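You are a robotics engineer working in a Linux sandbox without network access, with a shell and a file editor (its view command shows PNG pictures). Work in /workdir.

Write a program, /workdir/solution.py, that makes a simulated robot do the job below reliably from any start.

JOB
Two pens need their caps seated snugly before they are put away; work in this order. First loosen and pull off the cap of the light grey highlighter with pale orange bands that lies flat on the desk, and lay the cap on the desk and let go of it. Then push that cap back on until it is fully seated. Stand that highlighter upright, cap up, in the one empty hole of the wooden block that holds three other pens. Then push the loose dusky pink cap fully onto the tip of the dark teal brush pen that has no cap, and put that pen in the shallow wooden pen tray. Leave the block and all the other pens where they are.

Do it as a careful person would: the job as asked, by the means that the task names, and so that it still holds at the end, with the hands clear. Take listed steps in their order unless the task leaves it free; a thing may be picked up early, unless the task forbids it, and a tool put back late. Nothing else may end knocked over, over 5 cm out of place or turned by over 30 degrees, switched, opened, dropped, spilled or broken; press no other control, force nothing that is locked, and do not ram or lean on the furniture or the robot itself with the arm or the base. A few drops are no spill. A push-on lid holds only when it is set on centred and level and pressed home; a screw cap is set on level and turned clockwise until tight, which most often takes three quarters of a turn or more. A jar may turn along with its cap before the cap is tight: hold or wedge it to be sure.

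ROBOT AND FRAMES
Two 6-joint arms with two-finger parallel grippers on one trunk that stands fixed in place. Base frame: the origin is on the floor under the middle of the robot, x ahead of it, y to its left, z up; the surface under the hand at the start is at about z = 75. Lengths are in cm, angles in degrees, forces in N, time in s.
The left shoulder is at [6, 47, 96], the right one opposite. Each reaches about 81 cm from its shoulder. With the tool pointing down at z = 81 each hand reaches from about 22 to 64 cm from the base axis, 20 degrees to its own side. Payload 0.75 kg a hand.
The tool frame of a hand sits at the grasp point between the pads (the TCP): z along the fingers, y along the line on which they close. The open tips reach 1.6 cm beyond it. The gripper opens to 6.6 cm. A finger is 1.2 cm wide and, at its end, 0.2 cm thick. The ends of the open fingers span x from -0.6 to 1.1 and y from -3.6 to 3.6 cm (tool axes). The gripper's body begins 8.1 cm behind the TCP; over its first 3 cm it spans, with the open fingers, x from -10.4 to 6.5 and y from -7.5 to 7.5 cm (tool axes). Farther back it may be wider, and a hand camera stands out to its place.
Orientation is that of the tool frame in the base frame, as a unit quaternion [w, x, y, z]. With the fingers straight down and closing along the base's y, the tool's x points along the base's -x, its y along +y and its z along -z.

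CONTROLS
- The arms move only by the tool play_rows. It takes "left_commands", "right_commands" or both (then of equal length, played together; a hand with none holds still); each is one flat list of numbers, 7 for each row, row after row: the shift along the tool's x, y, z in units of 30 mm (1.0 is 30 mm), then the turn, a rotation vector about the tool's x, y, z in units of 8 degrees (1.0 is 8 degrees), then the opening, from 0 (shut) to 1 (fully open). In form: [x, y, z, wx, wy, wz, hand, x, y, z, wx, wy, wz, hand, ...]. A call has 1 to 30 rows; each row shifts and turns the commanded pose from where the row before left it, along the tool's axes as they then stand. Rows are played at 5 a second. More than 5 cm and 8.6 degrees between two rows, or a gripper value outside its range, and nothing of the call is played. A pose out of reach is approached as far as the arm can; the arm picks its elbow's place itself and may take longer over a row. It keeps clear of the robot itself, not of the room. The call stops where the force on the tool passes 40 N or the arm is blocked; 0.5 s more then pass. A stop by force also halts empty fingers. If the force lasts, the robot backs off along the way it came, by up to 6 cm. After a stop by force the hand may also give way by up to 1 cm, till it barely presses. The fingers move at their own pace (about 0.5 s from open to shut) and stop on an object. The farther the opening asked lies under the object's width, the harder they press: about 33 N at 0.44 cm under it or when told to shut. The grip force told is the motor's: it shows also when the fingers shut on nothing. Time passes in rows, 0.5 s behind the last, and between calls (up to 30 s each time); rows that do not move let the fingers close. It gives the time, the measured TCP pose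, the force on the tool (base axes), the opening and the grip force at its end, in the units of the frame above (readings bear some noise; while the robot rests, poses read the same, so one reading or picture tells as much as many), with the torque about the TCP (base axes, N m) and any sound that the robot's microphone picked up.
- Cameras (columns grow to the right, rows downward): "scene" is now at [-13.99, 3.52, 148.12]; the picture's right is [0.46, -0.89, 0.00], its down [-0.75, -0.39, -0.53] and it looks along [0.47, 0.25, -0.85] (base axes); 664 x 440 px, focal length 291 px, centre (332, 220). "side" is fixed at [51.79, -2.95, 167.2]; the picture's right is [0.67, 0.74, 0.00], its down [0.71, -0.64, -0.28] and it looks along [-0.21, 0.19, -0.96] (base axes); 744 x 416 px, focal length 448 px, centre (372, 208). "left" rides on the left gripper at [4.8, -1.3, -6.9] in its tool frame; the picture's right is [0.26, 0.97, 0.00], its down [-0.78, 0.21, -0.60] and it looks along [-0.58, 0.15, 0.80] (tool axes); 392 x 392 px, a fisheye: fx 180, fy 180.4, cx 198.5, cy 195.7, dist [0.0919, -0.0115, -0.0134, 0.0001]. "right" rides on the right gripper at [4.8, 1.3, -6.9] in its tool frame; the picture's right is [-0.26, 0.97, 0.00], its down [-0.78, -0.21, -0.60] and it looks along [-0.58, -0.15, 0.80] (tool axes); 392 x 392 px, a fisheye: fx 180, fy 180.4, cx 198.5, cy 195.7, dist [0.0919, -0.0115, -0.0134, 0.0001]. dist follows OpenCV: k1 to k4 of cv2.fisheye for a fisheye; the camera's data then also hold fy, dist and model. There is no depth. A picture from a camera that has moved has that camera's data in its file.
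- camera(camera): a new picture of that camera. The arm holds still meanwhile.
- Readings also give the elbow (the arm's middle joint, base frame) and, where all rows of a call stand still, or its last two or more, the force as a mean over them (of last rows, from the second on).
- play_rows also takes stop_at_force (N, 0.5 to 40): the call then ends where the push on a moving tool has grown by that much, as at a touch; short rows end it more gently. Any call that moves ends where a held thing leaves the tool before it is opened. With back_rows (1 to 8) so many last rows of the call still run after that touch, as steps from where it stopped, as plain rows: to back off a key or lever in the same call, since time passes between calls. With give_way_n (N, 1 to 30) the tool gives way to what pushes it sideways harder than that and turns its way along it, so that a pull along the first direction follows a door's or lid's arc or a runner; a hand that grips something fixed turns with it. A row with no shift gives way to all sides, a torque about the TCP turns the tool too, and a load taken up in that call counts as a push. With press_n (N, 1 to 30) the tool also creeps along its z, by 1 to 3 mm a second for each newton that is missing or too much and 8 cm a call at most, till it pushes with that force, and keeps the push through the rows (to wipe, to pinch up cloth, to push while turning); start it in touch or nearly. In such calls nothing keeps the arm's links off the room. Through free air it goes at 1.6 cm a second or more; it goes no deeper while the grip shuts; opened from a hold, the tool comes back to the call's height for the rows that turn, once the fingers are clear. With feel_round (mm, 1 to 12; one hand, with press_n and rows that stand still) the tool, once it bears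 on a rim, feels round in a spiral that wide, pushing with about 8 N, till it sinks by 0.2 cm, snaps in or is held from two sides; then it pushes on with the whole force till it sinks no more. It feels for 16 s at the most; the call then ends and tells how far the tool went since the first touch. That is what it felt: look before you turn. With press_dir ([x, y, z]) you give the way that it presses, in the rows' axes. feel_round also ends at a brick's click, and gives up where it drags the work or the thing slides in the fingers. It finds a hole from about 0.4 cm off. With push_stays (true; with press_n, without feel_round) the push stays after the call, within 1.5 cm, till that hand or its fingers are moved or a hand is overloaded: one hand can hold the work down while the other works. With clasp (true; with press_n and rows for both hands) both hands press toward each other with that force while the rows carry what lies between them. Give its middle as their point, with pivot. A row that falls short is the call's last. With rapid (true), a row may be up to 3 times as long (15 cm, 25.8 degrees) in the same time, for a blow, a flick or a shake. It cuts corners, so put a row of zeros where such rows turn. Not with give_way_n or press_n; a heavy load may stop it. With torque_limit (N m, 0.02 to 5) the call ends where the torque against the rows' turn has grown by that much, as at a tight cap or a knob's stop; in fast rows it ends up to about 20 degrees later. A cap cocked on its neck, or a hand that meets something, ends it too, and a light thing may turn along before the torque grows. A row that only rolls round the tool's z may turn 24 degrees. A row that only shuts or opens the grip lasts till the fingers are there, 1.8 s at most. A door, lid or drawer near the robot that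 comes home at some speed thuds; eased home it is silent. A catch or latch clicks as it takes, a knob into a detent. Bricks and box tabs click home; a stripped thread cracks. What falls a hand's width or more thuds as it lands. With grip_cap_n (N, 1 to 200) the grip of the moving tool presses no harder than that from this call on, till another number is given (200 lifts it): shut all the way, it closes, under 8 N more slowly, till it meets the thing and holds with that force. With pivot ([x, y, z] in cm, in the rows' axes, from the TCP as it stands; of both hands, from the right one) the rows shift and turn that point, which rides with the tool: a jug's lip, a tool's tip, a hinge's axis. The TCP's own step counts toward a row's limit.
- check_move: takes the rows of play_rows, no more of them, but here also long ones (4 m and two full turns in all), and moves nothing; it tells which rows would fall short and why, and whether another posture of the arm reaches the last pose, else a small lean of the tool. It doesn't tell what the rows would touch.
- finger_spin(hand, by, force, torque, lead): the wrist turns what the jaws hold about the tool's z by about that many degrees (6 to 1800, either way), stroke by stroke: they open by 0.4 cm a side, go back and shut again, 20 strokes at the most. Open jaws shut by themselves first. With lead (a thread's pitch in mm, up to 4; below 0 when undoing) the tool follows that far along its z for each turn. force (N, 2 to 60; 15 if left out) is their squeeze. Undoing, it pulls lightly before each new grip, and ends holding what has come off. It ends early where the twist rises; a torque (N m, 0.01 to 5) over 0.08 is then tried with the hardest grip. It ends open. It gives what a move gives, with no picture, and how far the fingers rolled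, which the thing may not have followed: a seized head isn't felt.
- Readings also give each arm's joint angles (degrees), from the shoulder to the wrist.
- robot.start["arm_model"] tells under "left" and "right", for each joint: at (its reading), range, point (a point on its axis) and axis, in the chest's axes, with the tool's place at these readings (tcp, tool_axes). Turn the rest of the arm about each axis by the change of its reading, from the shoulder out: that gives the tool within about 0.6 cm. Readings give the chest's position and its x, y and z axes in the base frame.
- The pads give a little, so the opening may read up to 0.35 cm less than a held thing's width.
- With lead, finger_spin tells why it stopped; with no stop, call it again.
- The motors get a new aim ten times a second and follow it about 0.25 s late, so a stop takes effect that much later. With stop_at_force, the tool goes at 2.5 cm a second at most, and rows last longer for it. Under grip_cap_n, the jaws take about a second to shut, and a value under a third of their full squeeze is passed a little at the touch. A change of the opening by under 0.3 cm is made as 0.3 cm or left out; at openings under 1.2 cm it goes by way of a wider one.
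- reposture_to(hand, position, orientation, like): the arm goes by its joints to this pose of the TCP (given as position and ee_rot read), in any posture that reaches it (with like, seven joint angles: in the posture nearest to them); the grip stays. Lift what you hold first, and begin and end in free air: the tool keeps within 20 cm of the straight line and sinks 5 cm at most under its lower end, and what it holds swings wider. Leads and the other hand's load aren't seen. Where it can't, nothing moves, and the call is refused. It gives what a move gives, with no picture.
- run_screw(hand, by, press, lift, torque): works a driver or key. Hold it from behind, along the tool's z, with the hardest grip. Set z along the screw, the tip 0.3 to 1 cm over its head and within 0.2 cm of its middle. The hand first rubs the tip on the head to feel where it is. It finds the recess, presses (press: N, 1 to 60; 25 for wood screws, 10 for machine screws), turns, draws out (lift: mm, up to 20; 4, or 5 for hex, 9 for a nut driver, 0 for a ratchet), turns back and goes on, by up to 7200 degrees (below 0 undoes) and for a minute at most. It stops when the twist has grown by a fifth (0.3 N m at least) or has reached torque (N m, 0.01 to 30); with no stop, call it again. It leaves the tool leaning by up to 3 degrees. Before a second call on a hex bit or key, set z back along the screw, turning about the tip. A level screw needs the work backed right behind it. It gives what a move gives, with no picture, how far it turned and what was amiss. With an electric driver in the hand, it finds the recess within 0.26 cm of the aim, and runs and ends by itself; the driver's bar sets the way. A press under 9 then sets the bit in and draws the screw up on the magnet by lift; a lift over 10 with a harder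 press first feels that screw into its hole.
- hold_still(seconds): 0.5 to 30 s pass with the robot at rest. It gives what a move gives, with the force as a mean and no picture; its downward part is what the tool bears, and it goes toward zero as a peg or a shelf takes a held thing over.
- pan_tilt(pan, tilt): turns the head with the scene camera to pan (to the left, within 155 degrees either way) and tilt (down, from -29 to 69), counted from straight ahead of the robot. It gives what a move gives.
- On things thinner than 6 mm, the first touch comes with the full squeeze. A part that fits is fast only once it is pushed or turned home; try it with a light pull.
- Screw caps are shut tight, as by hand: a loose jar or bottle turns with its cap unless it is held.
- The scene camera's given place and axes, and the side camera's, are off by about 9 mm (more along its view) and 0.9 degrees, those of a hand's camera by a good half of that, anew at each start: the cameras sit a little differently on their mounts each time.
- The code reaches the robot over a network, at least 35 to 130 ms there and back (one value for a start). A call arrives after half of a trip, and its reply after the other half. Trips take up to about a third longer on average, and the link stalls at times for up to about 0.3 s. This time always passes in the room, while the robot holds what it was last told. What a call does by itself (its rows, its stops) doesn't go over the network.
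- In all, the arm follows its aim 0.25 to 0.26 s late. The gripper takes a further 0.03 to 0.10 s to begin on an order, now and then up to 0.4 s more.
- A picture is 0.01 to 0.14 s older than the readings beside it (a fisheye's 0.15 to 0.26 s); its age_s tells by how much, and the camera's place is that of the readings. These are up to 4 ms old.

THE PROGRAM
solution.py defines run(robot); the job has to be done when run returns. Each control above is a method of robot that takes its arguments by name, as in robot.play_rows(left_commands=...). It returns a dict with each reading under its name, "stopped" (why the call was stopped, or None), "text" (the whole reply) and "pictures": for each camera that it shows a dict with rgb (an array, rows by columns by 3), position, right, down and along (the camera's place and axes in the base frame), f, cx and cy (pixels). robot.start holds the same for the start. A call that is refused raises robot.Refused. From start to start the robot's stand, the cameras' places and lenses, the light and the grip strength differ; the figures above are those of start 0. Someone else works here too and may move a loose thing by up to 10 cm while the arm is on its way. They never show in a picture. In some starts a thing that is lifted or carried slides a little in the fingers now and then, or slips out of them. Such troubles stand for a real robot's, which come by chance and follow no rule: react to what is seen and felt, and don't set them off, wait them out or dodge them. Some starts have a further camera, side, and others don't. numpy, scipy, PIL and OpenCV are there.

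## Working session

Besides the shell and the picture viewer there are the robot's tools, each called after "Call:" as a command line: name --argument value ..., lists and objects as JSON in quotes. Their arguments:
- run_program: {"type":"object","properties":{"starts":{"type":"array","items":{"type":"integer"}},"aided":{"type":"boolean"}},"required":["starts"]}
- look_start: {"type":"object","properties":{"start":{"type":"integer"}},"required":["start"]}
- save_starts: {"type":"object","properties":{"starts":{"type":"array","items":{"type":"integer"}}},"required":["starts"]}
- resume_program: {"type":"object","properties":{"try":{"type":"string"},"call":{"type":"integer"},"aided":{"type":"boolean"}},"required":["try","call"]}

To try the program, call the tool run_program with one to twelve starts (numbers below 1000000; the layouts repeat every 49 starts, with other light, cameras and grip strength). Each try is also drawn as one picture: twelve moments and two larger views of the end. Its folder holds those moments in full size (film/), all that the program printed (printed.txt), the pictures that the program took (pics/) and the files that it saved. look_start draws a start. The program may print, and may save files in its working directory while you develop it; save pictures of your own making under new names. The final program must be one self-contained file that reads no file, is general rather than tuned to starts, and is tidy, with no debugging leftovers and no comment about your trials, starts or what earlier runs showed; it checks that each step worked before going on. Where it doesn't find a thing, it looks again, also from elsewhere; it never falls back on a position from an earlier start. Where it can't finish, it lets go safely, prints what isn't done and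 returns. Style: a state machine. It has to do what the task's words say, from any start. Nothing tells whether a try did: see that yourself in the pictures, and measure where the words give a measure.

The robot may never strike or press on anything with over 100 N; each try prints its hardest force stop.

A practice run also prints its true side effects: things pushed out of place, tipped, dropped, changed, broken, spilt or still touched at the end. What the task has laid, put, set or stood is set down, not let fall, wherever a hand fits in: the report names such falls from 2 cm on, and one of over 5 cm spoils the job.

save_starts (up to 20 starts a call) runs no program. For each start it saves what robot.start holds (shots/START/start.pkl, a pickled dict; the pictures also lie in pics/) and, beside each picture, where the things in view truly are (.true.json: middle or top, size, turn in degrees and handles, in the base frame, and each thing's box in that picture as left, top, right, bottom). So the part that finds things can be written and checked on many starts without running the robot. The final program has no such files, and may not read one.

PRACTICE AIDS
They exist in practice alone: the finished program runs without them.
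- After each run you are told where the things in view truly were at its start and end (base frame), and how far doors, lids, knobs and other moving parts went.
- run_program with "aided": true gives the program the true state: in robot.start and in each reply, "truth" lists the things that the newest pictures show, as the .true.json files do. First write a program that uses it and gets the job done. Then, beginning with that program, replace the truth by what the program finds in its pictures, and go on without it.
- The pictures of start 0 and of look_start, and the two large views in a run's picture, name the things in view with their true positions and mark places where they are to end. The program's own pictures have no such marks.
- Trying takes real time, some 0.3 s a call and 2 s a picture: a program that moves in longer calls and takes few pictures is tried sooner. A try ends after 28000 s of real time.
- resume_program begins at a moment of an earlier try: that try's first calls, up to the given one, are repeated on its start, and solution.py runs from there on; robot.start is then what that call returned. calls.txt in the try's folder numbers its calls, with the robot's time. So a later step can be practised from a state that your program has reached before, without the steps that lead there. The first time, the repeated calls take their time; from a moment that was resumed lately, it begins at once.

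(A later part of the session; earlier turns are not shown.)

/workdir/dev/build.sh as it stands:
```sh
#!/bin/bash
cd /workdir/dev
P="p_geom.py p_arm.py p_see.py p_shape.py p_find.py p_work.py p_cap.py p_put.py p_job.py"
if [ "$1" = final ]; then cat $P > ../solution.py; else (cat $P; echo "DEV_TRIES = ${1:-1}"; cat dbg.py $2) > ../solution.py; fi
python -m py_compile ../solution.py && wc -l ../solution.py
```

```bash
cd /workdir/dev; cat p_cap.py p_put.py
```

```text
# ---------------------------------------------------------------- pulling a cap off and pushing it on

Stance = namedtuple("Stance", "worth roll pose balls")


class Capping:
    """One hand holds a pen and the other its cap, face to face over the desk."""

    def __init__(self, hands, pen, pen_arm):
        self.hands, self.rig, self.pen, self.cap = hands, hands.rig, pen, pen.cap
        self.pen_arm, self.cap_arm = pen_arm, hands.rig.other(pen_arm)

    def poses(self):
        return self.pen_arm.hand * self.pen.hold, self.cap_arm.hand * self.cap.hold

    def misfit(self):
        """The cap's mouth against the pen's shoulder: cm along the pen, cm aside, degrees of tilt."""
        pen, cap = self.poses()
        mouth = pen.local(cap.p)
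        return mouth[0], norm(mouth[1:]), angle_between(pen.R[:, 0], cap.R[:, 0])

    def joined(self):
        """Whether the cap in the one hand may be over the tip in the other."""
        if self.cap_arm.load is not self.cap:
            return False
        gap, aside, _ = self.misfit()
        return -6 < gap < self.pen.tip_length + 1 and aside < 3

    def hand_over(self):
        """A pen that has left its fingers may hang in the cap, and so counts as the load of the cap's hand."""
        pen = self.pen
        pen.hold, pen.first_hold, pen.capped, pen.in_doubt = self.cap.hold, self.cap.first_hold, True, True
        self.pen_arm.load, self.cap_arm.load = None, pen

    def stances(self, arm, frame, clearance):
        """The ways in which an arm can hold its part on an axis, rated by ease, room and the bare desk behind."""
        hold = self.pen.hold if arm is self.pen_arm else self.cap.hold
        for roll in range(-60, 61, 15):
            pose = rolled(frame, roll)
            hand = pose * hold.inverse()
            q = arm.chain.posture(hand)
            margin = arm.chain.margin(q)
            if margin < 3:
                continue
            balls, eye = arm.balls(q, 2.0, loaded=False), (hand * arm.mount).p
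            rays = frame.point(np.outer((-2, 1, 4, 7), EX)) - eye
            backdrop = np.minimum(clearance(eye + rays * (DESK - eye[2]) / rays[:, 2:]), 3).mean()
            room = min(self.rig.room(balls), 3.8)
            if height(balls) > 3.5 and room > 1.8:
                yield Stance(2.4 * min(margin, 20) + 0.3 * margin + 6 * backdrop + 4 * room, roll, pose, balls)

    def plan(self):
        """Poses of pen and cap, joined, that both arms reach well and that their cameras see from two sides."""
        clearance, best = self.hands.desk.clearance(), (-np.inf, None, None)
        for x, y, turn in product((35, 38, 41), range(-20, 5, 6), range(-20, 21, 10)):
            frame = level((x, y, DESK + 9), 90 * self.cap_arm.outward[1] + turn)
            for pen, cap in product(*(self.stances(arm, frame, clearance) for arm in (self.pen_arm, self.cap_arm))):
                askew = abs(abs(pen.roll - cap.roll) - 90)
                worth = pen.worth + cap.worth + min(clearance(frame.p[None])[0], 8) - 0.15 * askew + self.hands.whim()
                if askew < 20 and worth > best[0] and ball_gap(pen.balls, cap.balls) > 1.2:
                    best = (worth, pen.pose, cap.pose)
        if best[1] is None:
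            raise Trouble("there is no room for both hands to work")
        return best[1:]

    def shows_cap(self):
        """Whether the camera of the pen's hand shows the cap on the pen."""
        look = Look(self.rig, self.pen_arm)
        view, pose = look.views[self.pen_arm], look.loads[self.pen_arm].place()
        bare, capped = (view.climb(self.pen.forms[form][1], pose, IN_HAND)[0] for form in (False, True))
        return capped > bare - 0.12

    def clasp(self):
        """The empty hand takes hold of the cap that is on the pen."""
        rig, arm, pen, cap = self.rig, self.cap_arm, self.pen, self.cap
        cap.hold = hold_for(cap.grasp.places[0], cap.grasp.facing, 28)
        pen_pose, cap_pose = self.plan()
        rig.travel(self.pen_arm, pen_pose * pen.hold.inverse())
        if not self.shows_cap():
            pen.capped, pen.in_doubt = False, True
            raise Trouble(f"the {cap.name} has come off the pen")
        rig.grip(arm, 5.0)
        rig.travel(arm, cap_pose.shifted(7 * cap_pose.R[:, 2]) * cap.hold.inverse())
        for above, width, slack in ((3, 4.5, FAR), (1.2, 3.0, NEAR), (-0.15, 3.0, NEAR), (-0.15, 2.2, NEAR)):
            look = Look(rig, self.pen_arm, arm)
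            look.see_load(self.pen_arm)
            look.see(arm, pen.shape, look.loads[self.pen_arm], slack, 0.35, pen.name)
            look.keep()
            seat = upright(self.poses()[0], cap_pose.R[:, 2])
            rig.grip(arm, width)
            rig.move({arm: seat.shifted(above * seat.R[:, 2]) * cap.hold.inverse()}, 0.12, 2)
        rig.grip(arm, 0)
        if not arm.pinches:
            raise Trouble(f"the fingers missed the {cap.name}")
        cap.hold = cap.first_hold = centred(arm.hand.inverse() * self.poses()[0])
        arm.load, pen.capped, pen.in_doubt = cap, False, True

    def observe(self, slack=NEAR, close=True):
        """Both cameras look at both things. Gives the misfit, and whether both cameras saw it."""
        pen_arm, cap_arm = self.pen_arm, self.cap_arm
        look, (pen, cap) = Look(self.rig, pen_arm, cap_arm), self.pen.with_cap_at(self.misfit()[0])
        look.see_load(pen_arm, pen)
        look.see_load(cap_arm, cap)
        look.see(cap_arm, pen, look.loads[pen_arm], slack, 0.25, self.pen.name)
        from_both_sides = close and look.see(pen_arm, cap, look.loads[cap_arm], slack, 0.3)
        look.keep()
        return *self.misfit(), from_both_sides

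    def align(self, gap, free=True):
        """Brings pen and cap into line, the mouth so far from the shoulder. The arm that is more at ease moves."""
        pen, cap = self.poses()
        arm = max(self.rig.arms, key=lambda arm: arm.chain.margin(arm.q))
        own, other = (cap, slid(pen, gap)) if arm is self.cap_arm else (slid(pen, gap), cap)
        goal = arm.hand.turned(turning(own.R[:, 0], other.R[:, 0]), own.p).shifted(other.p - own.p)
        self.rig.move({arm: goal}, 0.1, 3, free)

    def draw_apart(self, stays=None):
        """Draws the cap straight off the tip, starting from poses of the hands."""
        goals = dict(stays or {arm: arm.hand for arm in self.rig.arms})
        goals[self.cap_arm] = goals[self.cap_arm].shifted(self.poses()[0].R[:, 0] * (self.pen.tip_length + 2.5))
        self.rig.move(goals, free=False)

    def pull_off(self):
        rig, axis = self.rig, self.poses()[0].R[:, 0]
        stays = {arm: arm.hand for arm in rig.arms}
        parted = rig.squeeze({self.pen_arm: -axis, self.cap_arm: axis}, np.arange(2, 21.0),
                             lambda: "pop" in rig.sounds or self.misfit()[0] > 1.2)
        if not parted:
            self.let_go()
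            raise Trouble(f"the {self.cap.name} does not come off")
        self.draw_apart(stays)
        if self.observe(close=False)[0] < self.pen.tip_length:
            raise Trouble(f"the {self.cap.name} is not clear of the pen")
        self.pen.in_doubt = False

    def meet(self):
        """Brings pen and cap face to face, the cap a little drawn back, so that its camera sees more of the pen."""
        pen_pose, cap_pose = self.plan()
        goals = {self.pen_arm: pen_pose * self.pen.hold.inverse(), self.cap_arm: cap_pose * self.cap.hold.inverse()}
        mover = max(goals, key=lambda arm: arm.chain.margin(arm.chain.posture(goals[arm])))
        apart = cap_pose.R @ [self.pen.tip_length + 2, 0, 3]
        goals[mover] = goals[mover].shifted(apart if mover is self.cap_arm else -apart)
        for arm in (self.rig.other(mover), mover):
            self.rig.travel(arm, goals[arm])
        self.observe(FAR, False)

    def thread(self):
        """Slides the cap over the tip by sight: on while they are in line, back where the rim catches."""
        wanted = clear = self.pen.tip_length + 0.7
        over_nib = self.pen.tip[-1][0] + 0.4
        self.pen.in_doubt = True
        for _ in range(30):
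            self.align(wanted, free=wanted >= over_nib)
            gap, aside, tilt, from_both_sides = self.observe()
            if gap < (0.7 if wanted > 0.1 else 1.05) and aside < 0.25:
                return
            if aside > 0.4:
                wanted = clear
            elif aside > 0.2 or gap > wanted + 0.45:
                wanted = min(gap + 0.5, clear)
            elif tilt < 2.5 and (wanted < over_nib or aside < 0.12 and from_both_sides):
                wanted = over_nib if wanted > over_nib + 0.3 else max(min(wanted, gap) - 1.2, 0.1)
        raise Trouble(f"the {self.cap.name} does not go over the tip")

    def press(self):
        """Pushes the cap home till it snaps, and leaves it on the pen."""
        rig = self.rig
        for _ in range(3):
            axis = self.poses()[0].R[:, 0]
            ended = rig.squeeze({self.pen_arm: axis, self.cap_arm: -axis}, np.arange(4, 27.0, 2),
                                lambda: "snap" in rig.sounds or self.misfit()[0] < -1.6)
            rig.play({arm: [arm.rest(arm.q)] * 2 for arm in rig.arms})
            snapped = "snap" in rig.sounds
            if ended and not snapped:
                raise Trouble(f"the {self.cap.name} has gone past the tip")
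            if self.observe()[0] < 0.4 and snapped:
                self.let_go()
                self.pen.in_doubt = False
                return
            self.align(0.3, free=False)
        raise Trouble(f"the {self.cap.name} does not snap on")

    def let_go(self):
        """The cap stays on the pen, and its hand withdraws."""
        arm, away = self.cap_arm, self.poses()[1].R @ [0.4, 0, 1]
        arm.load, self.pen.capped = None, True
        self.rig.play({arm: [arm.rest(arm.q)] * 2 for arm in self.rig.arms})
        self.rig.grip(arm, 3.5)
        self.rig.move({arm: arm.hand.shifted(6 * away)}, free=False)


# ---------------------------------------------------------------- putting the pens away

STANDING_GRASP = Grasp((-2.0,), -1, (28, 22))
BLOCK_FAR, BLOCK_NEAR = (1.8, 1.8, 1.2, 3, 3, 5), (0.5, 0.5, 0.5, 2, 2, 2)
TRAY_FAR, TRAY_NEAR = (1.6, 1.0, 0.3, 2, 2, 3), (0.5, 0.5, 0.2, 2, 2, 2)
HOLDER_SLACK = (0.5, 0.5, 0.02, 0.2, 0.2, 3)


class Standing:
    """One hand stands the highlighter in the block's empty hole while the other one's camera watches from the side."""

    def __init__(self, hands, arm):
        self.hands, self.rig, self.desk = hands, hands.rig, hands.desk
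        self.pen, self.arm, self.watcher = hands.desk.marker, arm, hands.rig.other(arm)
        self.behind = None  # the direction from which the hand comes

    def pen_at(self, above):
        """The pen upright, with its foot so far over the hole's mouth."""
        return Pose(self.desk.mouth() + (above - self.pen.shape.back) * UP, turning(EX, UP))

    def hand_at(self, above, behind):
        return upright(self.pen_at(above), behind) * self.pen.hold.inverse()

    def misfit(self):
        """The pen against the hole: cm that its foot is over the mouth, cm aside at the mouth, degrees of tilt."""
        pen, mouth = self.arm.hand * self.pen.hold, self.desk.mouth()
        foot = pen.point(self.pen.shape.back * EX)
        nearest = pen.point(max(self.pen.shape.back, pen.local(mouth)[0]) * EX)
        return foot[2] - mouth[2], norm((nearest - mouth)[:2]), angle_between(pen.R[:, 0], UP)

    def plan(self):
        def ease(behind):
            return min(self.hands.ease(self.arm, self.hand_at(above, behind), 3.6) for above in (4, 0, -HOLE_DEPTH))

        free_end = self.desk.block.pose.R[:, 0] * np.sign(self.desk.hole)
        worth, self.behind = best_of((ease(way) + 4 * way @ free_end, way) for way in map(heading, range(0, 360, 10)))
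        if worth < 0:
            raise Trouble("the hole is out of reach")

    def watch(self):
        """Takes the other hand's camera to where it sees the hole across the first one's line of sight."""
        arm, best = self.watcher, (-np.inf, None)
        self.plan()
        others = np.vstack([self.arm.balls(self.arm.chain.posture(self.hand_at(above, self.behind)))
                            for above in (4, -HOLE_DEPTH)])
        for turn, spin in product((-110, -95, -80, -65, 65, 80, 95, 110), range(-60, 61, 20)):
            way = rotation(UP * rad(turn)) @ -self.behind * np.cos(rad(38)) - UP * np.sin(rad(38))
            right = unit(np.cross(way, UP))
            axes = np.column_stack([right, np.cross(way, right), way]) @ rotation(UP * rad(spin)) @ rotation(EX * -0.4)
            goal = Pose(self.desk.mouth() + 3 * UP - 20 * way, axes) * arm.mount.inverse()
            ease = self.hands.ease(arm, goal, 6.6)
            if ease > 0:
                balls = arm.balls(arm.chain.posture(goal), 6.6)
                room = min(ball_gap(balls, others), self.rig.room(balls), 5)
                cost = 0.2 * abs(abs(turn) - 90) + 0.08 * abs(spin) + self.hands.whim()
                best = best_of([best, (ease + 6 * room - cost, goal)])
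        if best[1] is None:
            raise Trouble("the hole cannot be watched")
        self.rig.grip(arm, 6.6)
        self.rig.travel(arm, best[1])
        self.observe([arm], BLOCK_FAR)

    def observe(self, arms, slack):
        """Looks at the block, and with the holding hand also at the pen."""
        look, block = Look(self.rig, *arms), self.desk.block
        body = Body(block.pose, HOLDER_SLACK)
        look.see_holder(self.watcher, block, body, slack)
        if self.arm in arms:
            depth = -self.misfit()[0]
            showing = self.pen.above_hole(depth)
            look.see_holder(self.arm, block, body, slack, 0.15 if depth > 0 else 0.3)
            look.see(self.watcher, showing, look.loads[self.arm], NEAR, 0.25, self.pen.name)
            look.see(self.arm, showing, look.loads[self.arm], (0.2, 0.08, 0.2, 0, 1, 1))
        look.keep()
        block.pose = body.pose
        self.rig.boxes = self.desk.boxes()
        return look

    def insert(self):
        """Lowers the pen into the hole by sight, going on only while it is in line."""
        rig, arm, both = self.rig, self.arm, [self.watcher, self.arm]
        self.plan()
        rig.travel(arm, self.hand_at(3.5, self.behind).shifted(2.5 * self.behind))
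        self.observe(both, BLOCK_FAR)
        wanted = clear = 0.9
        for _ in range(18):
            rig.move({arm: self.hand_at(wanted, self.behind)}, 0.1, 2 if wanted > 0 else 1, wanted > 0)
            self.observe(both, BLOCK_NEAR)
            above, aside, tilt = self.misfit()
            if above < 0.65 - HOLE_DEPTH and aside < 0.5:
                return
            if aside > 0.5 or (wanted < 0 and above > -0.3):
                wanted = clear
            elif wanted < 0 or (aside < 0.12 and tilt < 2.5):
                wanted = max(min(wanted, above) - 2.05, 0.2 - HOLE_DEPTH)
        raise Trouble(f"the {self.pen.name} does not go into the hole")

    def lift_out(self):
        """Lifts the pen clear of the block, if it is in or at the hole."""
        above, aside, _ = self.misfit()
        if above < 2 and aside < 2.5:
            self.rig.move({self.arm: self.arm.hand.shifted((2.5 - above) * UP)}, free=False)

    def let_go(self):
        """Opens the hand, draws it back, and checks that the pen stands."""
        arm = self.arm
        self.rig.play({arm: [arm.rest(arm.q)]})
        arm.load, self.pen.last_place = None, self.desk.mouth()
        self.rig.grip(arm, 3.6)
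        self.rig.move({arm: arm.hand.shifted(6 * self.behind + 2 * UP)}, free=False)
        if not self.stands():
            raise Trouble(f"the {self.pen.name} does not stand in the hole")

    def stands(self):
        """Whether the watching camera shows the pen in the hole, all the way down and with its cap on."""
        view, home = self.observe([self.watcher], BLOCK_NEAR).views[self.watcher], self.pen_at(-HOLE_DEPTH)
        score, pose = view.climb(self.pen.above_hole(HOLE_DEPTH), home, (0.3, 0.2, 0.2, 0, 2, 2))
        return score > 0.4 and norm(pose.p - home.p) < 1.0


class Laying:
    """One hand lays the brush pen on the free part of the tray's floor, by sight of the rim."""

    def __init__(self, hands, arm):
        self.hands, self.rig, self.desk = hands, hands.rig, hands.desk
        self.pen, self.arm, self.tray = hands.desk.brush, arm, hands.desk.tray.pose

    def leeway(self, pose):
        """How far the pen, at a pose in the tray's frame, is from the walls at its ends and from what is beside it."""
        points = self.pen.balls(pose)[:, :2]
        beside = min(points[:, 1].min() - self.desk.lane[0], self.desk.lane[1] - points[:, 1].max())
        return TRAY_HALF[0] - np.abs(points[:, 0]).max() - 0.5 * abs(pose.R[1, 0]), beside - self.pen.shape.radius

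    def plan(self):
        """A pose for the pen in the tray's frame. Lying a little aslant, it has more room at its ends."""
        middle, best = (0, self.desk.lane.mean(), TRAY_FLOOR - TRAY_RIM + self.pen.shape.radius), (-np.inf, None)
        for slant, turn in product(range(-22, 23, 2), (0, 180)):
            pose = slid(level(middle, slant + turn), -self.pen.shape.centre[0])
            ends, beside = self.leeway(pose)
            ease = self.hands.ease(self.arm, self.tray * pose * self.pen.hold.inverse())
            if beside > 0.5 and ease > 1:
                best = best_of([best, (min(ends, beside - 0.2) + 0.01 * ease, pose)])
        if best[1] is None:
            raise Trouble("the tray has no free place in reach")
        return best[1]

    def observe(self, far):
        """Looks at the rim around the free lane. From afar, the search starts at several places across the tray."""
        look, tray = Look(self.rig, self.arm), self.desk.tray
        slack, sweep = (TRAY_FAR, (0, -1.5, 1.5, -3, 3)) if far else (TRAY_NEAR, (0,))
        score, seen = best_of(look.views[self.arm].climb(tray.shape, self.tray.shifted(by * self.tray.R[:, 1]), slack)
                              for by in sweep)
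        if score < 0.29:
            raise Trouble("the tray does not show where it should be")
        body = Body(self.tray, (*slack[:2], *HOLDER_SLACK[2:]))
        look.add(self.arm, tray.shape, body, seen)
        if self.arm.load:
            look.see_load(self.arm)
        look.keep()
        self.tray = body.pose
        return look

    def lay(self):
        """Comes down by sight, and lets go only where it feels the floor and not the rim."""
        rig, arm, pen, place = self.rig, self.arm, self.pen, self.plan()

        def hand_at(above):
            return (self.tray * place).shifted(above * UP) * pen.hold.inverse()

        rig.travel(arm, hand_at(7.0), hand_at(0))
        for _ in range(2):
            for above in (4.2, 2.8, 1.8, 1.5):
                self.observe(far=above > 2)
                rig.move({arm: hand_at(above)}, 0.15, 2)
            if self.hands.lower(arm, self.tray * place) < 0.95:
                self.hands.release(arm, self.tray * place)
                return self.check()
            rig.move({arm: hand_at(7.0)}, free=False)
        raise Trouble(f"the {pen.name} does not go down into the tray")

    def check(self):
        """From above the tray: that the capped pen lies within its walls."""
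        pen = self.pen
        look, body = self.observe(far=True), Body(pen.pose, (1, 1, 0.3, 0, 3, 5))
        look.see(self.arm, pen.shape, body, (1, 1, 0.3, 0, 2, 4), 0.45, pen.name)
        pen.pose = body.pose
        pen.last_place = pen.middle
        if not inside(pen.balls(pen.pose)[:, :3], self.tray, TRAY_HALF + 0.2).all():
            raise Trouble(f"the {pen.name} lies on the tray's rim")
```

```bash
cd /workdir/dev; cat p_job.py; cat dbg.py; cat sm.sh
```

```text
# ---------------------------------------------------------------- the job

class Job:
    """The state machine. Each state does one step, checks it and names the next state.

    prepare, survey, uncap, lay_cap, recap, stand, clear,
    survey, cap_brush, put_in_tray, clear,
    survey, review, inspect, clear.
    After any trouble: recover, clear, survey, and on with the first step that is not done.
    """

    STEPS = {"uncap": "pull the cap off the highlighter", "lay_cap": "lay that cap on the desk",
             "recap": "push that cap back on", "stand": "stand the highlighter in the block",
             "cap_brush": "push the pink cap onto the brush pen", "put_in_tray": "put the brush pen in the tray",
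             "review": "see that the brush pen lies in the tray", "inspect": "see that the highlighter still stands"}
    TRIES = 6

    def __init__(self, robot):
        self.robot, self.desk = robot, Desk()
        self.rig = Rig(robot, self.desk.boxes())
        self.hands = Hands(self.rig, self.desk)
        self.left, self.right = self.rig.arms
        self.todo, self.failures = list(self.STEPS), Counter()
        self.troubles = (Trouble, robot.Refused, np.linalg.LinAlgError)

    def run(self):
        state = "prepare"
        while state:
            self.hands.failures = self.failures[len(self.todo)]
            try:
                state = getattr(self, state)()
            except self.troubles as trouble:
                print(f"{state}: {trouble}")
                self.failures[len(self.todo)] += 1
                state = "recover" if self.failures[len(self.todo)] < self.TRIES else "give_up"

    def done(self, step):
        self.todo.remove(step)
        return self.todo[0] if self.todo else "clear"

    def pen(self):
        """The pen that the next step is about."""
        return self.desk.marker if "stand" in self.todo else self.desk.brush

    def is_capping(self, arm):
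        """Whether an arm's load is a pen whose tip may be in the cap that the other one holds."""
        return isinstance(arm.load, Pen) and Capping(self.hands, arm.load, arm).joined()

    def views(self):
        """Views of the desk: from the head, turned this way and that, then from the hands."""
        for pan, tilt in ((5, 52), (-15, 60), (25, 60)):
            self.rig.read(self.robot.pan_tilt(pan=pan, tilt=tilt))
            picture = self.robot.camera(camera="scene")["pictures"]["scene"]
            yield View(picture, Body(camera_pose(picture)))
        for arm, y in ((self.right, -12), (self.left, 24), (self.right, 0)):
            self.rig.grip(arm, 6.6)
            self.rig.travel(arm, Pose((36, y, 101), grasp_frame(EX, -UP, 30)))
            yield Look(self.rig, arm).views[arm]
            self.rig.park(arm)

    def prepare(self):
        """Takes the hands out of the head's sight and finds how their cameras sit."""
        start = self.robot.start
        for arm in self.rig.arms:
            self.rig.grip(arm, 6.6)
            self.rig.park(arm)
            calibrate(arm, [(start["pictures"][arm.side], start[arm.side + "_gripper_width"]),
                            (self.robot.camera(camera=arm.side)["pictures"][arm.side], arm.width)])
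        return "survey"

    def survey(self):
        """Finds the block, the tray and the loose things that the next step needs."""
        desk, pen = self.desk, self.pen()
        for thing in desk.things():
            thing.pose = None
        desk.tray.known = False
        wanted = [pen] if pen.capped or pen.in_doubt else [pen, pen.cap]
        for count, view in enumerate(self.views()):
            if count == 0:
                desk.bare = TopView(view, 0).bare()
            if not desk.find_holders(view):
                continue
            self.rig.boxes = desk.boxes(filled=pen is desk.brush)
            if all([thing.pose or desk.find(thing, view) for thing in wanted]):
                return "examine" if pen.in_doubt else self.todo[0]
        missing = [holder for holder in (desk.block, desk.tray) if not holder.known]
        missing += [thing for thing in wanted if thing.pose is None]
        raise Trouble(f"the {missing[0].name} is not to be seen")

    def examine(self):
        """Looks from close by whether a pen that left the fingers has its cap on."""
        pen = self.pen()
        self.hands.hover(pen, self.hands.any_pick(pen))
        capping = {"stand": "recap", "put_in_tray": "cap_brush"}.get(self.todo[0])
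        if capping and not pen.capped:
            self.todo.insert(0, capping)
        return "clear"

    def uncap(self):
        marker = self.desk.marker
        self.hands.take(self.right, marker)
        if marker.capped:
            capping = Capping(self.hands, marker, self.right)
            capping.clasp()
            capping.pull_off()
        return self.done("uncap")

    def lay_cap(self):
        cap = self.desk.marker.cap
        self.hands.take(self.left, cap)
        self.hands.lay(self.left, (self.left, cap.grasp))
        return self.done("lay_cap")

    def seat_cap(self, pen, arm):
        """Ends with the capped pen in an arm's hand. A cap that may be only loosely on is first taken off."""
        capping, other = Capping(self.hands, pen, arm), self.rig.other(arm)
        if not pen.capped:
            self.hands.bring_in_reach(other, pen.cap, pen.cap.grasp)
        self.hands.take(arm, pen)
        if pen.capped:
            capping.clasp()
            capping.pull_off()
        else:
            self.hands.take(other, pen.cap)
            capping.meet()
        capping.thread()
        capping.press()

    def recap(self):
        self.seat_cap(self.desk.marker, self.right)
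        return self.done("recap")

    def stand(self):
        arm, standing = self.right, Standing(self.hands, self.right)
        if arm.load:
            self.rig.park(self.left)
            self.hands.lay(arm, (arm, STANDING_GRASP))
        self.hands.take(arm, self.desk.marker, STANDING_GRASP)
        standing.watch()
        standing.insert()
        standing.let_go()
        self.done("stand")
        return "clear"

    def cap_brush(self):
        self.seat_cap(self.desk.brush, self.left)
        return self.done("cap_brush")

    def put_in_tray(self):
        self.rig.park(self.right)
        self.hands.take(self.left, self.desk.brush)
        Laying(self.hands, self.left).lay()
        self.done("put_in_tray")
        return "clear"

    def review(self):
        """Checks that the survey has shown the whole brush pen in the tray."""
        pen = self.desk.brush
        if not inside(pen.balls(pen.pose)[:, :3], self.desk.tray.pose, TRAY_HALF + [2.0, 0]).all():
            self.todo.insert(0, "put_in_tray")
            raise Trouble("the brush pen does not lie in the tray")
        return self.done("review")

    def inspect(self):
        """Looks from close by whether the highlighter stands in the block."""
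        standing = Standing(self.hands, self.right)
        standing.watch()
        if not standing.stands():
            self.desk.marker.last_place = None
            if "stand" not in self.todo:
                self.todo.insert(0, "stand")
            raise Trouble("the highlighter does not stand in the block")
        self.done(self.todo[0])
        return "clear"

    def clear(self):
        """Takes the empty hands away from the things and out of the head's sight."""
        self.rig.boxes = self.desk.boxes(filled=True)
        for arm in self.rig.arms:
            self.rig.park(arm)
        if not self.todo:
            return None
        at_hole = self.todo[0] == "inspect" or self.todo[0] == "stand" and self.desk.marker_at_hole()
        return "inspect" if at_hole else "survey"

    def recover(self):
        """Parts what the hands hold from whatever it is in, and lays it on the desk."""
        rig, hands = self.rig, self.hands
        rig.read(self.robot.hold_still(seconds=0.5))
        rig.boxes = self.desk.boxes(filled=True)
        for arm in rig.arms:
            if arm.emptied and self.is_capping(arm):
                Capping(hands, arm.load, arm).hand_over()
            elif arm.emptied:
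                hands.lose(arm)
        for arm in rig.arms:
            if not arm.load:
                rig.withdraw(arm)
            elif self.is_capping(arm):
                Capping(hands, arm.load, arm).draw_apart()
            elif arm.load is self.desk.marker:
                Standing(hands, arm).lift_out()
        for arm in sorted(rig.arms, key=lambda arm: bool(arm.load)):
            if arm.load:
                hands.lay(arm)
            rig.park(arm)
        return "clear"

    def give_up(self):
        """Lets go of what is still held, on the desk, and tells what is left."""
        with suppress(*self.troubles):
            self.recover()
        for arm in self.rig.arms:
            with suppress(*self.troubles):
                if arm.load:
                    self.hands.lay_here(arm)
                self.rig.park(arm)
        print("Not done:", "; ".join(self.STEPS[step] for step in self.todo) or "take the hands away")


def run(robot):
    Job(robot).run()


import pickle, time, traceback, functools, os
np.set_printoptions(precision=2, suppress=True, linewidth=200)
LOG = open('log.txt', 'w')
def say(*a):
    print(*a, file=LOG, flush=True)
class Spy:
    def __init__(s, robot):
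        s.r = robot; s.start = robot.start; s.Refused = robot.Refused; s.log = []; s.n = 0; s.last = robot.start; s.truth = {}
        s.upd(robot.start)
    def upd(s, rep):
        for t in rep.get('truth', []): s.truth[t['name']] = dict(t, call=s.n)
    def __getattr__(s, name):
        def call(**kw):
            rep = getattr(s.r, name)(**kw); s.n += 1
            if 'time' in rep: s.last = rep
            s.upd(rep)
            if rep.get('stopped') or 'heard' in rep.get('text', ''):
                say('  !!', s.n, name, rep.get('stopped'), [l for l in rep['text'].split('\n') if 'heard' in l])
            for l in rep.get('text', '').split('\n'):
                if 'out of reach' in l: say('  !! SHORT', s.n, l.replace('out of reach, approached as far as the arm can', '')[:230])
            return rep
        return call
SPY = None
TRUE = {'highlighter': 'apricot highlighter', "highlighter's cap": 'apricot highlighter cap', 'pink cap': 'rose pen cap', 'brush pen': 'rose brush pen'}
def tru(thing):
    t = SPY.truth.get(TRUE[thing.name])
    return '' if not t or t['call'] < SPY.n - 2 else f"true {t['centre']} y{t['yaw']} t{t['tilt']}"
def fp(p): return f"{p.p} hd {np.degrees(np.arctan2(p.R[1,0],p.R[0,0])):.1f} el {np.degrees(np.arcsin(np.clip(p.R[2,0],-1,1))):.1f}"
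def fhold(h):
    c = h.local(PINCH); return f"hold at {c[0]:.2f} y {c[1]:.2f} deep {c[2]:.2f} lean {np.degrees(np.arcsin(abs(h.R[2,0]))):.1f} yaw {np.degrees(np.arcsin(h.R[1,0])):.1f}"
def draw(view, sights, Z=2):
    im = cv2.resize(np.ascontiguousarray(view.rgb[..., ::-1].astype(np.uint8)), None, fx=Z, fy=Z, interpolation=cv2.INTER_CUBIC)
    for S in sights:
        if S.view is not view: continue
        px = S.outline(S.body.place())[1]
        for p, g in zip(px, np.sqrt(S.weights / S.shape.weight)):
            a = tuple(np.round(((p + .5) * Z - .5) * 16).clip(-1e5, 1e5).astype(int).tolist())
            cv2.circle(im, a, 18, (0, int(255 * min(1, 2 * g)), int(255 * min(1, 2 - 2 * g))), -1, cv2.LINE_AA, 4)
    return im
def dump(look, tag=''):
    os.makedirs('looks', exist_ok=True)
    for arm, v in look.views.items():
        im = draw(v, look.sights); cv2.putText(im, f'{SPY.n} {arm.side} {tag}', (4, 20), 0, .7, (255, 255, 255), 2)
        cv2.imwrite(f'look_{SPY.n:03d}_{arm.side[0]}.jpg', im, [1, 88])
def wrap(cls, name, after=None, before=None):
    f = getattr(cls, name)
    @functools.wraps(f)
    def g(self, *a, **k):
        if before: before(self, *a, **k)
        r = f(self, *a, **k)
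        if after: after(self, r, *a, **k)
        return r
    setattr(cls, name, g)
def _keep(look, r):
    dump(look)
    say(f'   look {SPY.n}', [round(S.view.rate(S.shape, S.body.place()), 2) for S in look.sights])
    for arm in look.hands:
        say(f'      {arm.side[0]} w {arm.width} bias', arm.bias.p, np.degrees(rotation_vector(arm.bias.R)), *((fhold(arm.load.hold), tru(arm.load)) if arm.load else ()))
wrap(Look, 'keep', _keep)
_see = Look.see
LAST = [0]; STATE_ = ['']
wrap(View, 'climb', lambda s, r, *a, **k: LAST.__setitem__(0, r[0]))
_match = Hands.match
def match(view, thing):
    r = _match(view, thing); say(f'   SEE {SPY.n} {STATE_[0]} - {thing.name.replace(" ", "_")} match {SURE} {r[0]:.2f}'); return r
Hands.match = staticmethod(match)
def see(self, arm, shape, body, slack, least=0.0, name=None):
    try:
        r = _see(self, arm, shape, body, slack, least, name); say(f'   SEE {SPY.n} {STATE_[0]} {arm.side[0]} {(name or "-").replace(" ", "_")} {"held" if body is self.loads.get(arm) else "seen"} {least} {LAST[0]:.2f}'); return r
    except Trouble:
        S = Sight(self.views[arm], shape, body); sc = S.view.climb(shape, body.place(), slack)[0]; S.measure(body.place(), 2); self.sights.append(S); dump(self, 'FAIL'); say('   see failed', SPY.n, arm.side, name, round(sc, 2)); raise
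Look.see = see
wrap(Rig, 'move', lambda s, r, goals, *a, **k: say(f'   move {SPY.n}', *(f"{arm.side[0]} err {arm.hand.point(PINCH) - g.point(PINCH)} {arm.hand.gap(g)[1]:.1f}deg at {arm.hand.point(PINCH)}" for arm, g in goals.items())))
wrap(Rig, 'travel', lambda s, r, arm, g, *o: say(f'   travel {SPY.n} {arm.side[0]} to', g.point(PINCH), 'err', arm.hand.point(PINCH) - g.point(PINCH), 'margin', round(arm.chain.margin(arm.q)), np.degrees(arm.q).round()))
wrap(Hands, 'recognise', lambda s, r, arm, t: say('  recognised', t.name, t.capped, fp(slid(t.pose, t.shape.centre[0])), tru(t)))
wrap(Hands, 'pinch', None, lambda s, t, pick: say('  pinch', t.name, pick.arm.side, round(pick.ease, 1), fhold(pick.hold), 'roll', pick.roll))
wrap(Hands, 'free_place', lambda s, r, *a, **k: say('  place', fp(r)))
wrap(Desk, 'find', lambda s, r, t, v, near=None: say('  find', t.name, r, r and fp(slid(t.pose, t.shape.centre[0])), r and round(v.rate(t.shape, t.pose), 2), tru(t)))
wrap(Desk, 'find_block', lambda s, r, v: say('  block', s.block.known and (fp(s.block.pose), s.hole, round(v.rate(s.block.shape, s.block.pose), 2))))
wrap(Desk, 'find_tray', lambda s, r, v: say('  tray', s.tray.known and (s.lane, fp(s.tray.pose), round(v.rate(s.tray.shape, s.tray.pose), 2))))
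wrap(Capping, 'plan', lambda s, r: say('  meeting', fp(r[0]), 'ups', r[0].R[:, 2], r[1].R[:, 2]))
def _obs(s, r, *a, **k):
    T = [SPY.truth.get(TRUE[t.name]) for t in (s.pen, s.cap)]
    say('  MISFIT', np.array(r), 'true gap', T[0] and T[1] and round(norm(np.subtract(T[0]['centre'], T[1]['centre'])) + s.pen.forms[False][0].centre[0] - s.cap.shape.centre[0], 2))
wrap(Capping, 'observe', _obs)
wrap(Standing, 'plan', lambda s, r, *a, **k: say('  behind', s.behind))
def _hole(s, look, arms, slack):
    say('  HOLE', s.desk.mouth(), s.arm.load and np.array(s.misfit()), tru(s.pen))
    if len(arms) == 1:
        home = s.pen_at(-HOLE_DEPTH); shows, pose = look.views[s.watcher].climb(s.pen.above_hole(HOLE_DEPTH), home, (0.3, 0.2, 0.2, 0, 2, 2))
        say('  stands', SPY.n, 'held' if s.arm.load else 'free', round(shows, 2), home.local(pose.p))
wrap(Standing, 'observe', _hole)
wrap(Laying, 'plan', lambda s, r: say('  lane', fp(r), np.array(s.leeway(r))))
wrap(Laying, 'check', lambda s, r: say('  inside', r, np.array(s.leeway(s.tray.inverse() * s.pen.pose)), tru(s.pen)))
wrap(Laying, 'observe', lambda s, look, far: say('  TRAY', SPY.n, far, fp(s.tray), round(look.sights[0].view.rate(s.desk.tray.shape, s.tray), 2)))
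wrap(Hands, 'lower', lambda s, r, arm, pose: say('  rests', arm.load.name, round(r, 2)))
REC = []
_play = Rig.play
def play(self, aims):
    before = {a: (a.q.copy(), a.aim.copy(), a.band(a.q)) for a in aims}
    try: _play(self, aims)
    finally:
        for a, p in aims.items(): REC.append(dict(n=SPY.n, side=a.side, q0=before[a][0], aim0=before[a][1], band=before[a][2], aims=np.array(p), q1=a.q.copy(), load=a.load and a.load.name, path=PATHS.get(a), t=SPY.last['time']))
        PATHS.clear()
Rig.play = play
PATHS = {}
wrap(Rig, 'follow', None, lambda s, paths, free=True: PATHS.update({a: (np.array(p), free) for a, p in paths.items()}))
def snapshot(job):
    robot = job.robot; job.robot = job.rig.robot = None
    try: pickle.dump(job.__dict__, open(f'state_{SPY.n:03d}.pkl', 'wb'))
    except Exception as e: say('no snapshot', e)
    job.robot = job.rig.robot = robot
for _n in list(Job.STEPS) + ['prepare', 'survey', 'clear', 'examine', 'recover', 'give_up']:
    wrap(Job, _n, None, (lambda n: lambda s: STATE_.__setitem__(0, n) or say(f'== {n} call {SPY.n} t {SPY.last["time"]} cpu {time.process_time():.0f}'))(_n))
_init = Trouble.__init__
def _trouble(self, *a):
    _init(self, *a); say('  TROUBLE', SPY.n, *a)
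Trouble.__init__ = _trouble
def run(robot):
    global SPY
    SPY = Spy(robot); job = Job(SPY); job.TRIES = int(DEV_TRIES)
    try: job.run()
    except Exception: say(traceback.format_exc()); print(traceback.format_exc()[-600:])
    pickle.dump(REC, open('rec.pkl', 'wb'))
    say('END', SPY.n, SPY.last['time'], job.todo)
#!/bin/bash
cd /workdir/runs; for d in $(ls -d $1*); do echo "#### $d"; grep -E "^==|TROUBLE|stands|inside|!!|Trace|Error${2:+|$2}" $d/log.txt | cut -c1-170 | awk '/^==/{printf "%s@%s ", $2, $4; n=1; next} /heard: (pop|snap).\]/{printf "%s ", substr($NF,1,4); n=1; next} {if(n)print ""; n=0; print}'; echo; done
```

```bash
cd /workdir/dev; ./build.sh 6; cat t23.py
```

```text
2098 ../solution.py
from t24 import *
def one(seq):
    arm, desk, nominal = setup(seq); desk.tray.shape = tray_shape(desk.lane)
    n, w, true = seq['looks'][0]; p = picof(seq['run'], n)
    arm.pose = campose(p) * nominal.inverse(); arm.width = w
    view = Look(NS(robot=NS(camera=lambda camera: {'pictures': {'left': p}})), arm).views[arm]
    ty = min((16, 21, 26), key=lambda y: abs(y - desk.tray.pose.p[1]))
    home = Pose([33, ty, 76.6], desk.tray.pose.R); mark = desk.tray.shape.centre
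    off = (arm.hand * arm.load.hold).point(arm.load.forms[False][0].centre) - true
    home = home.shifted(off); out = []
    for slack, sweep in VAR:
        res = []
        for dx, dy in ((3.5, 2), (-3.5, -2)):
            pr = home.shifted([dx, dy, 0])
            sc, got = best_of(view.climb(desk.tray.shape, pr.shifted(pr.R @ [bx, by, 0]), slack) for bx, by in sweep)
            res.append((sc, norm(got.point(mark) - home.point(mark))))
        out.append(res)
    return np.array(out)
Y = [(0, y) for y in (0, -1.5, 1.5, -3, 3)]
VAR = [((1.6, 1.0, 0.3, 2, 2, 3), Y), ((2.6, 1.0, 0.3, 2, 2, 3), Y), ((1.3, 1.0, 0.3, 2, 2, 3), list(product((0, -2.5, 2.5), (0, -2, 2))))]
if __name__ == '__main__':
    S = [s for s in seqs() if s['run'] > '030' and '028' not in s['run'] and (s['run'], s['looks'][0][0]) not in (('033_start255', 446), ('033_start255', 507))]
    R = np.array(Pool(4).map(one, S, 1))
    for k in range(len(VAR)): print(k, 'n', R[:, k, :, 1].size, 'bad', (R[:, k, :, 1] > 1.2).sum(), 'min score', R[:, k, :, 0].min(), np.sort(R[:, k, :, 0].ravel())[:6], np.sort(R[:, k, :, 1].ravel())[-10:])
```

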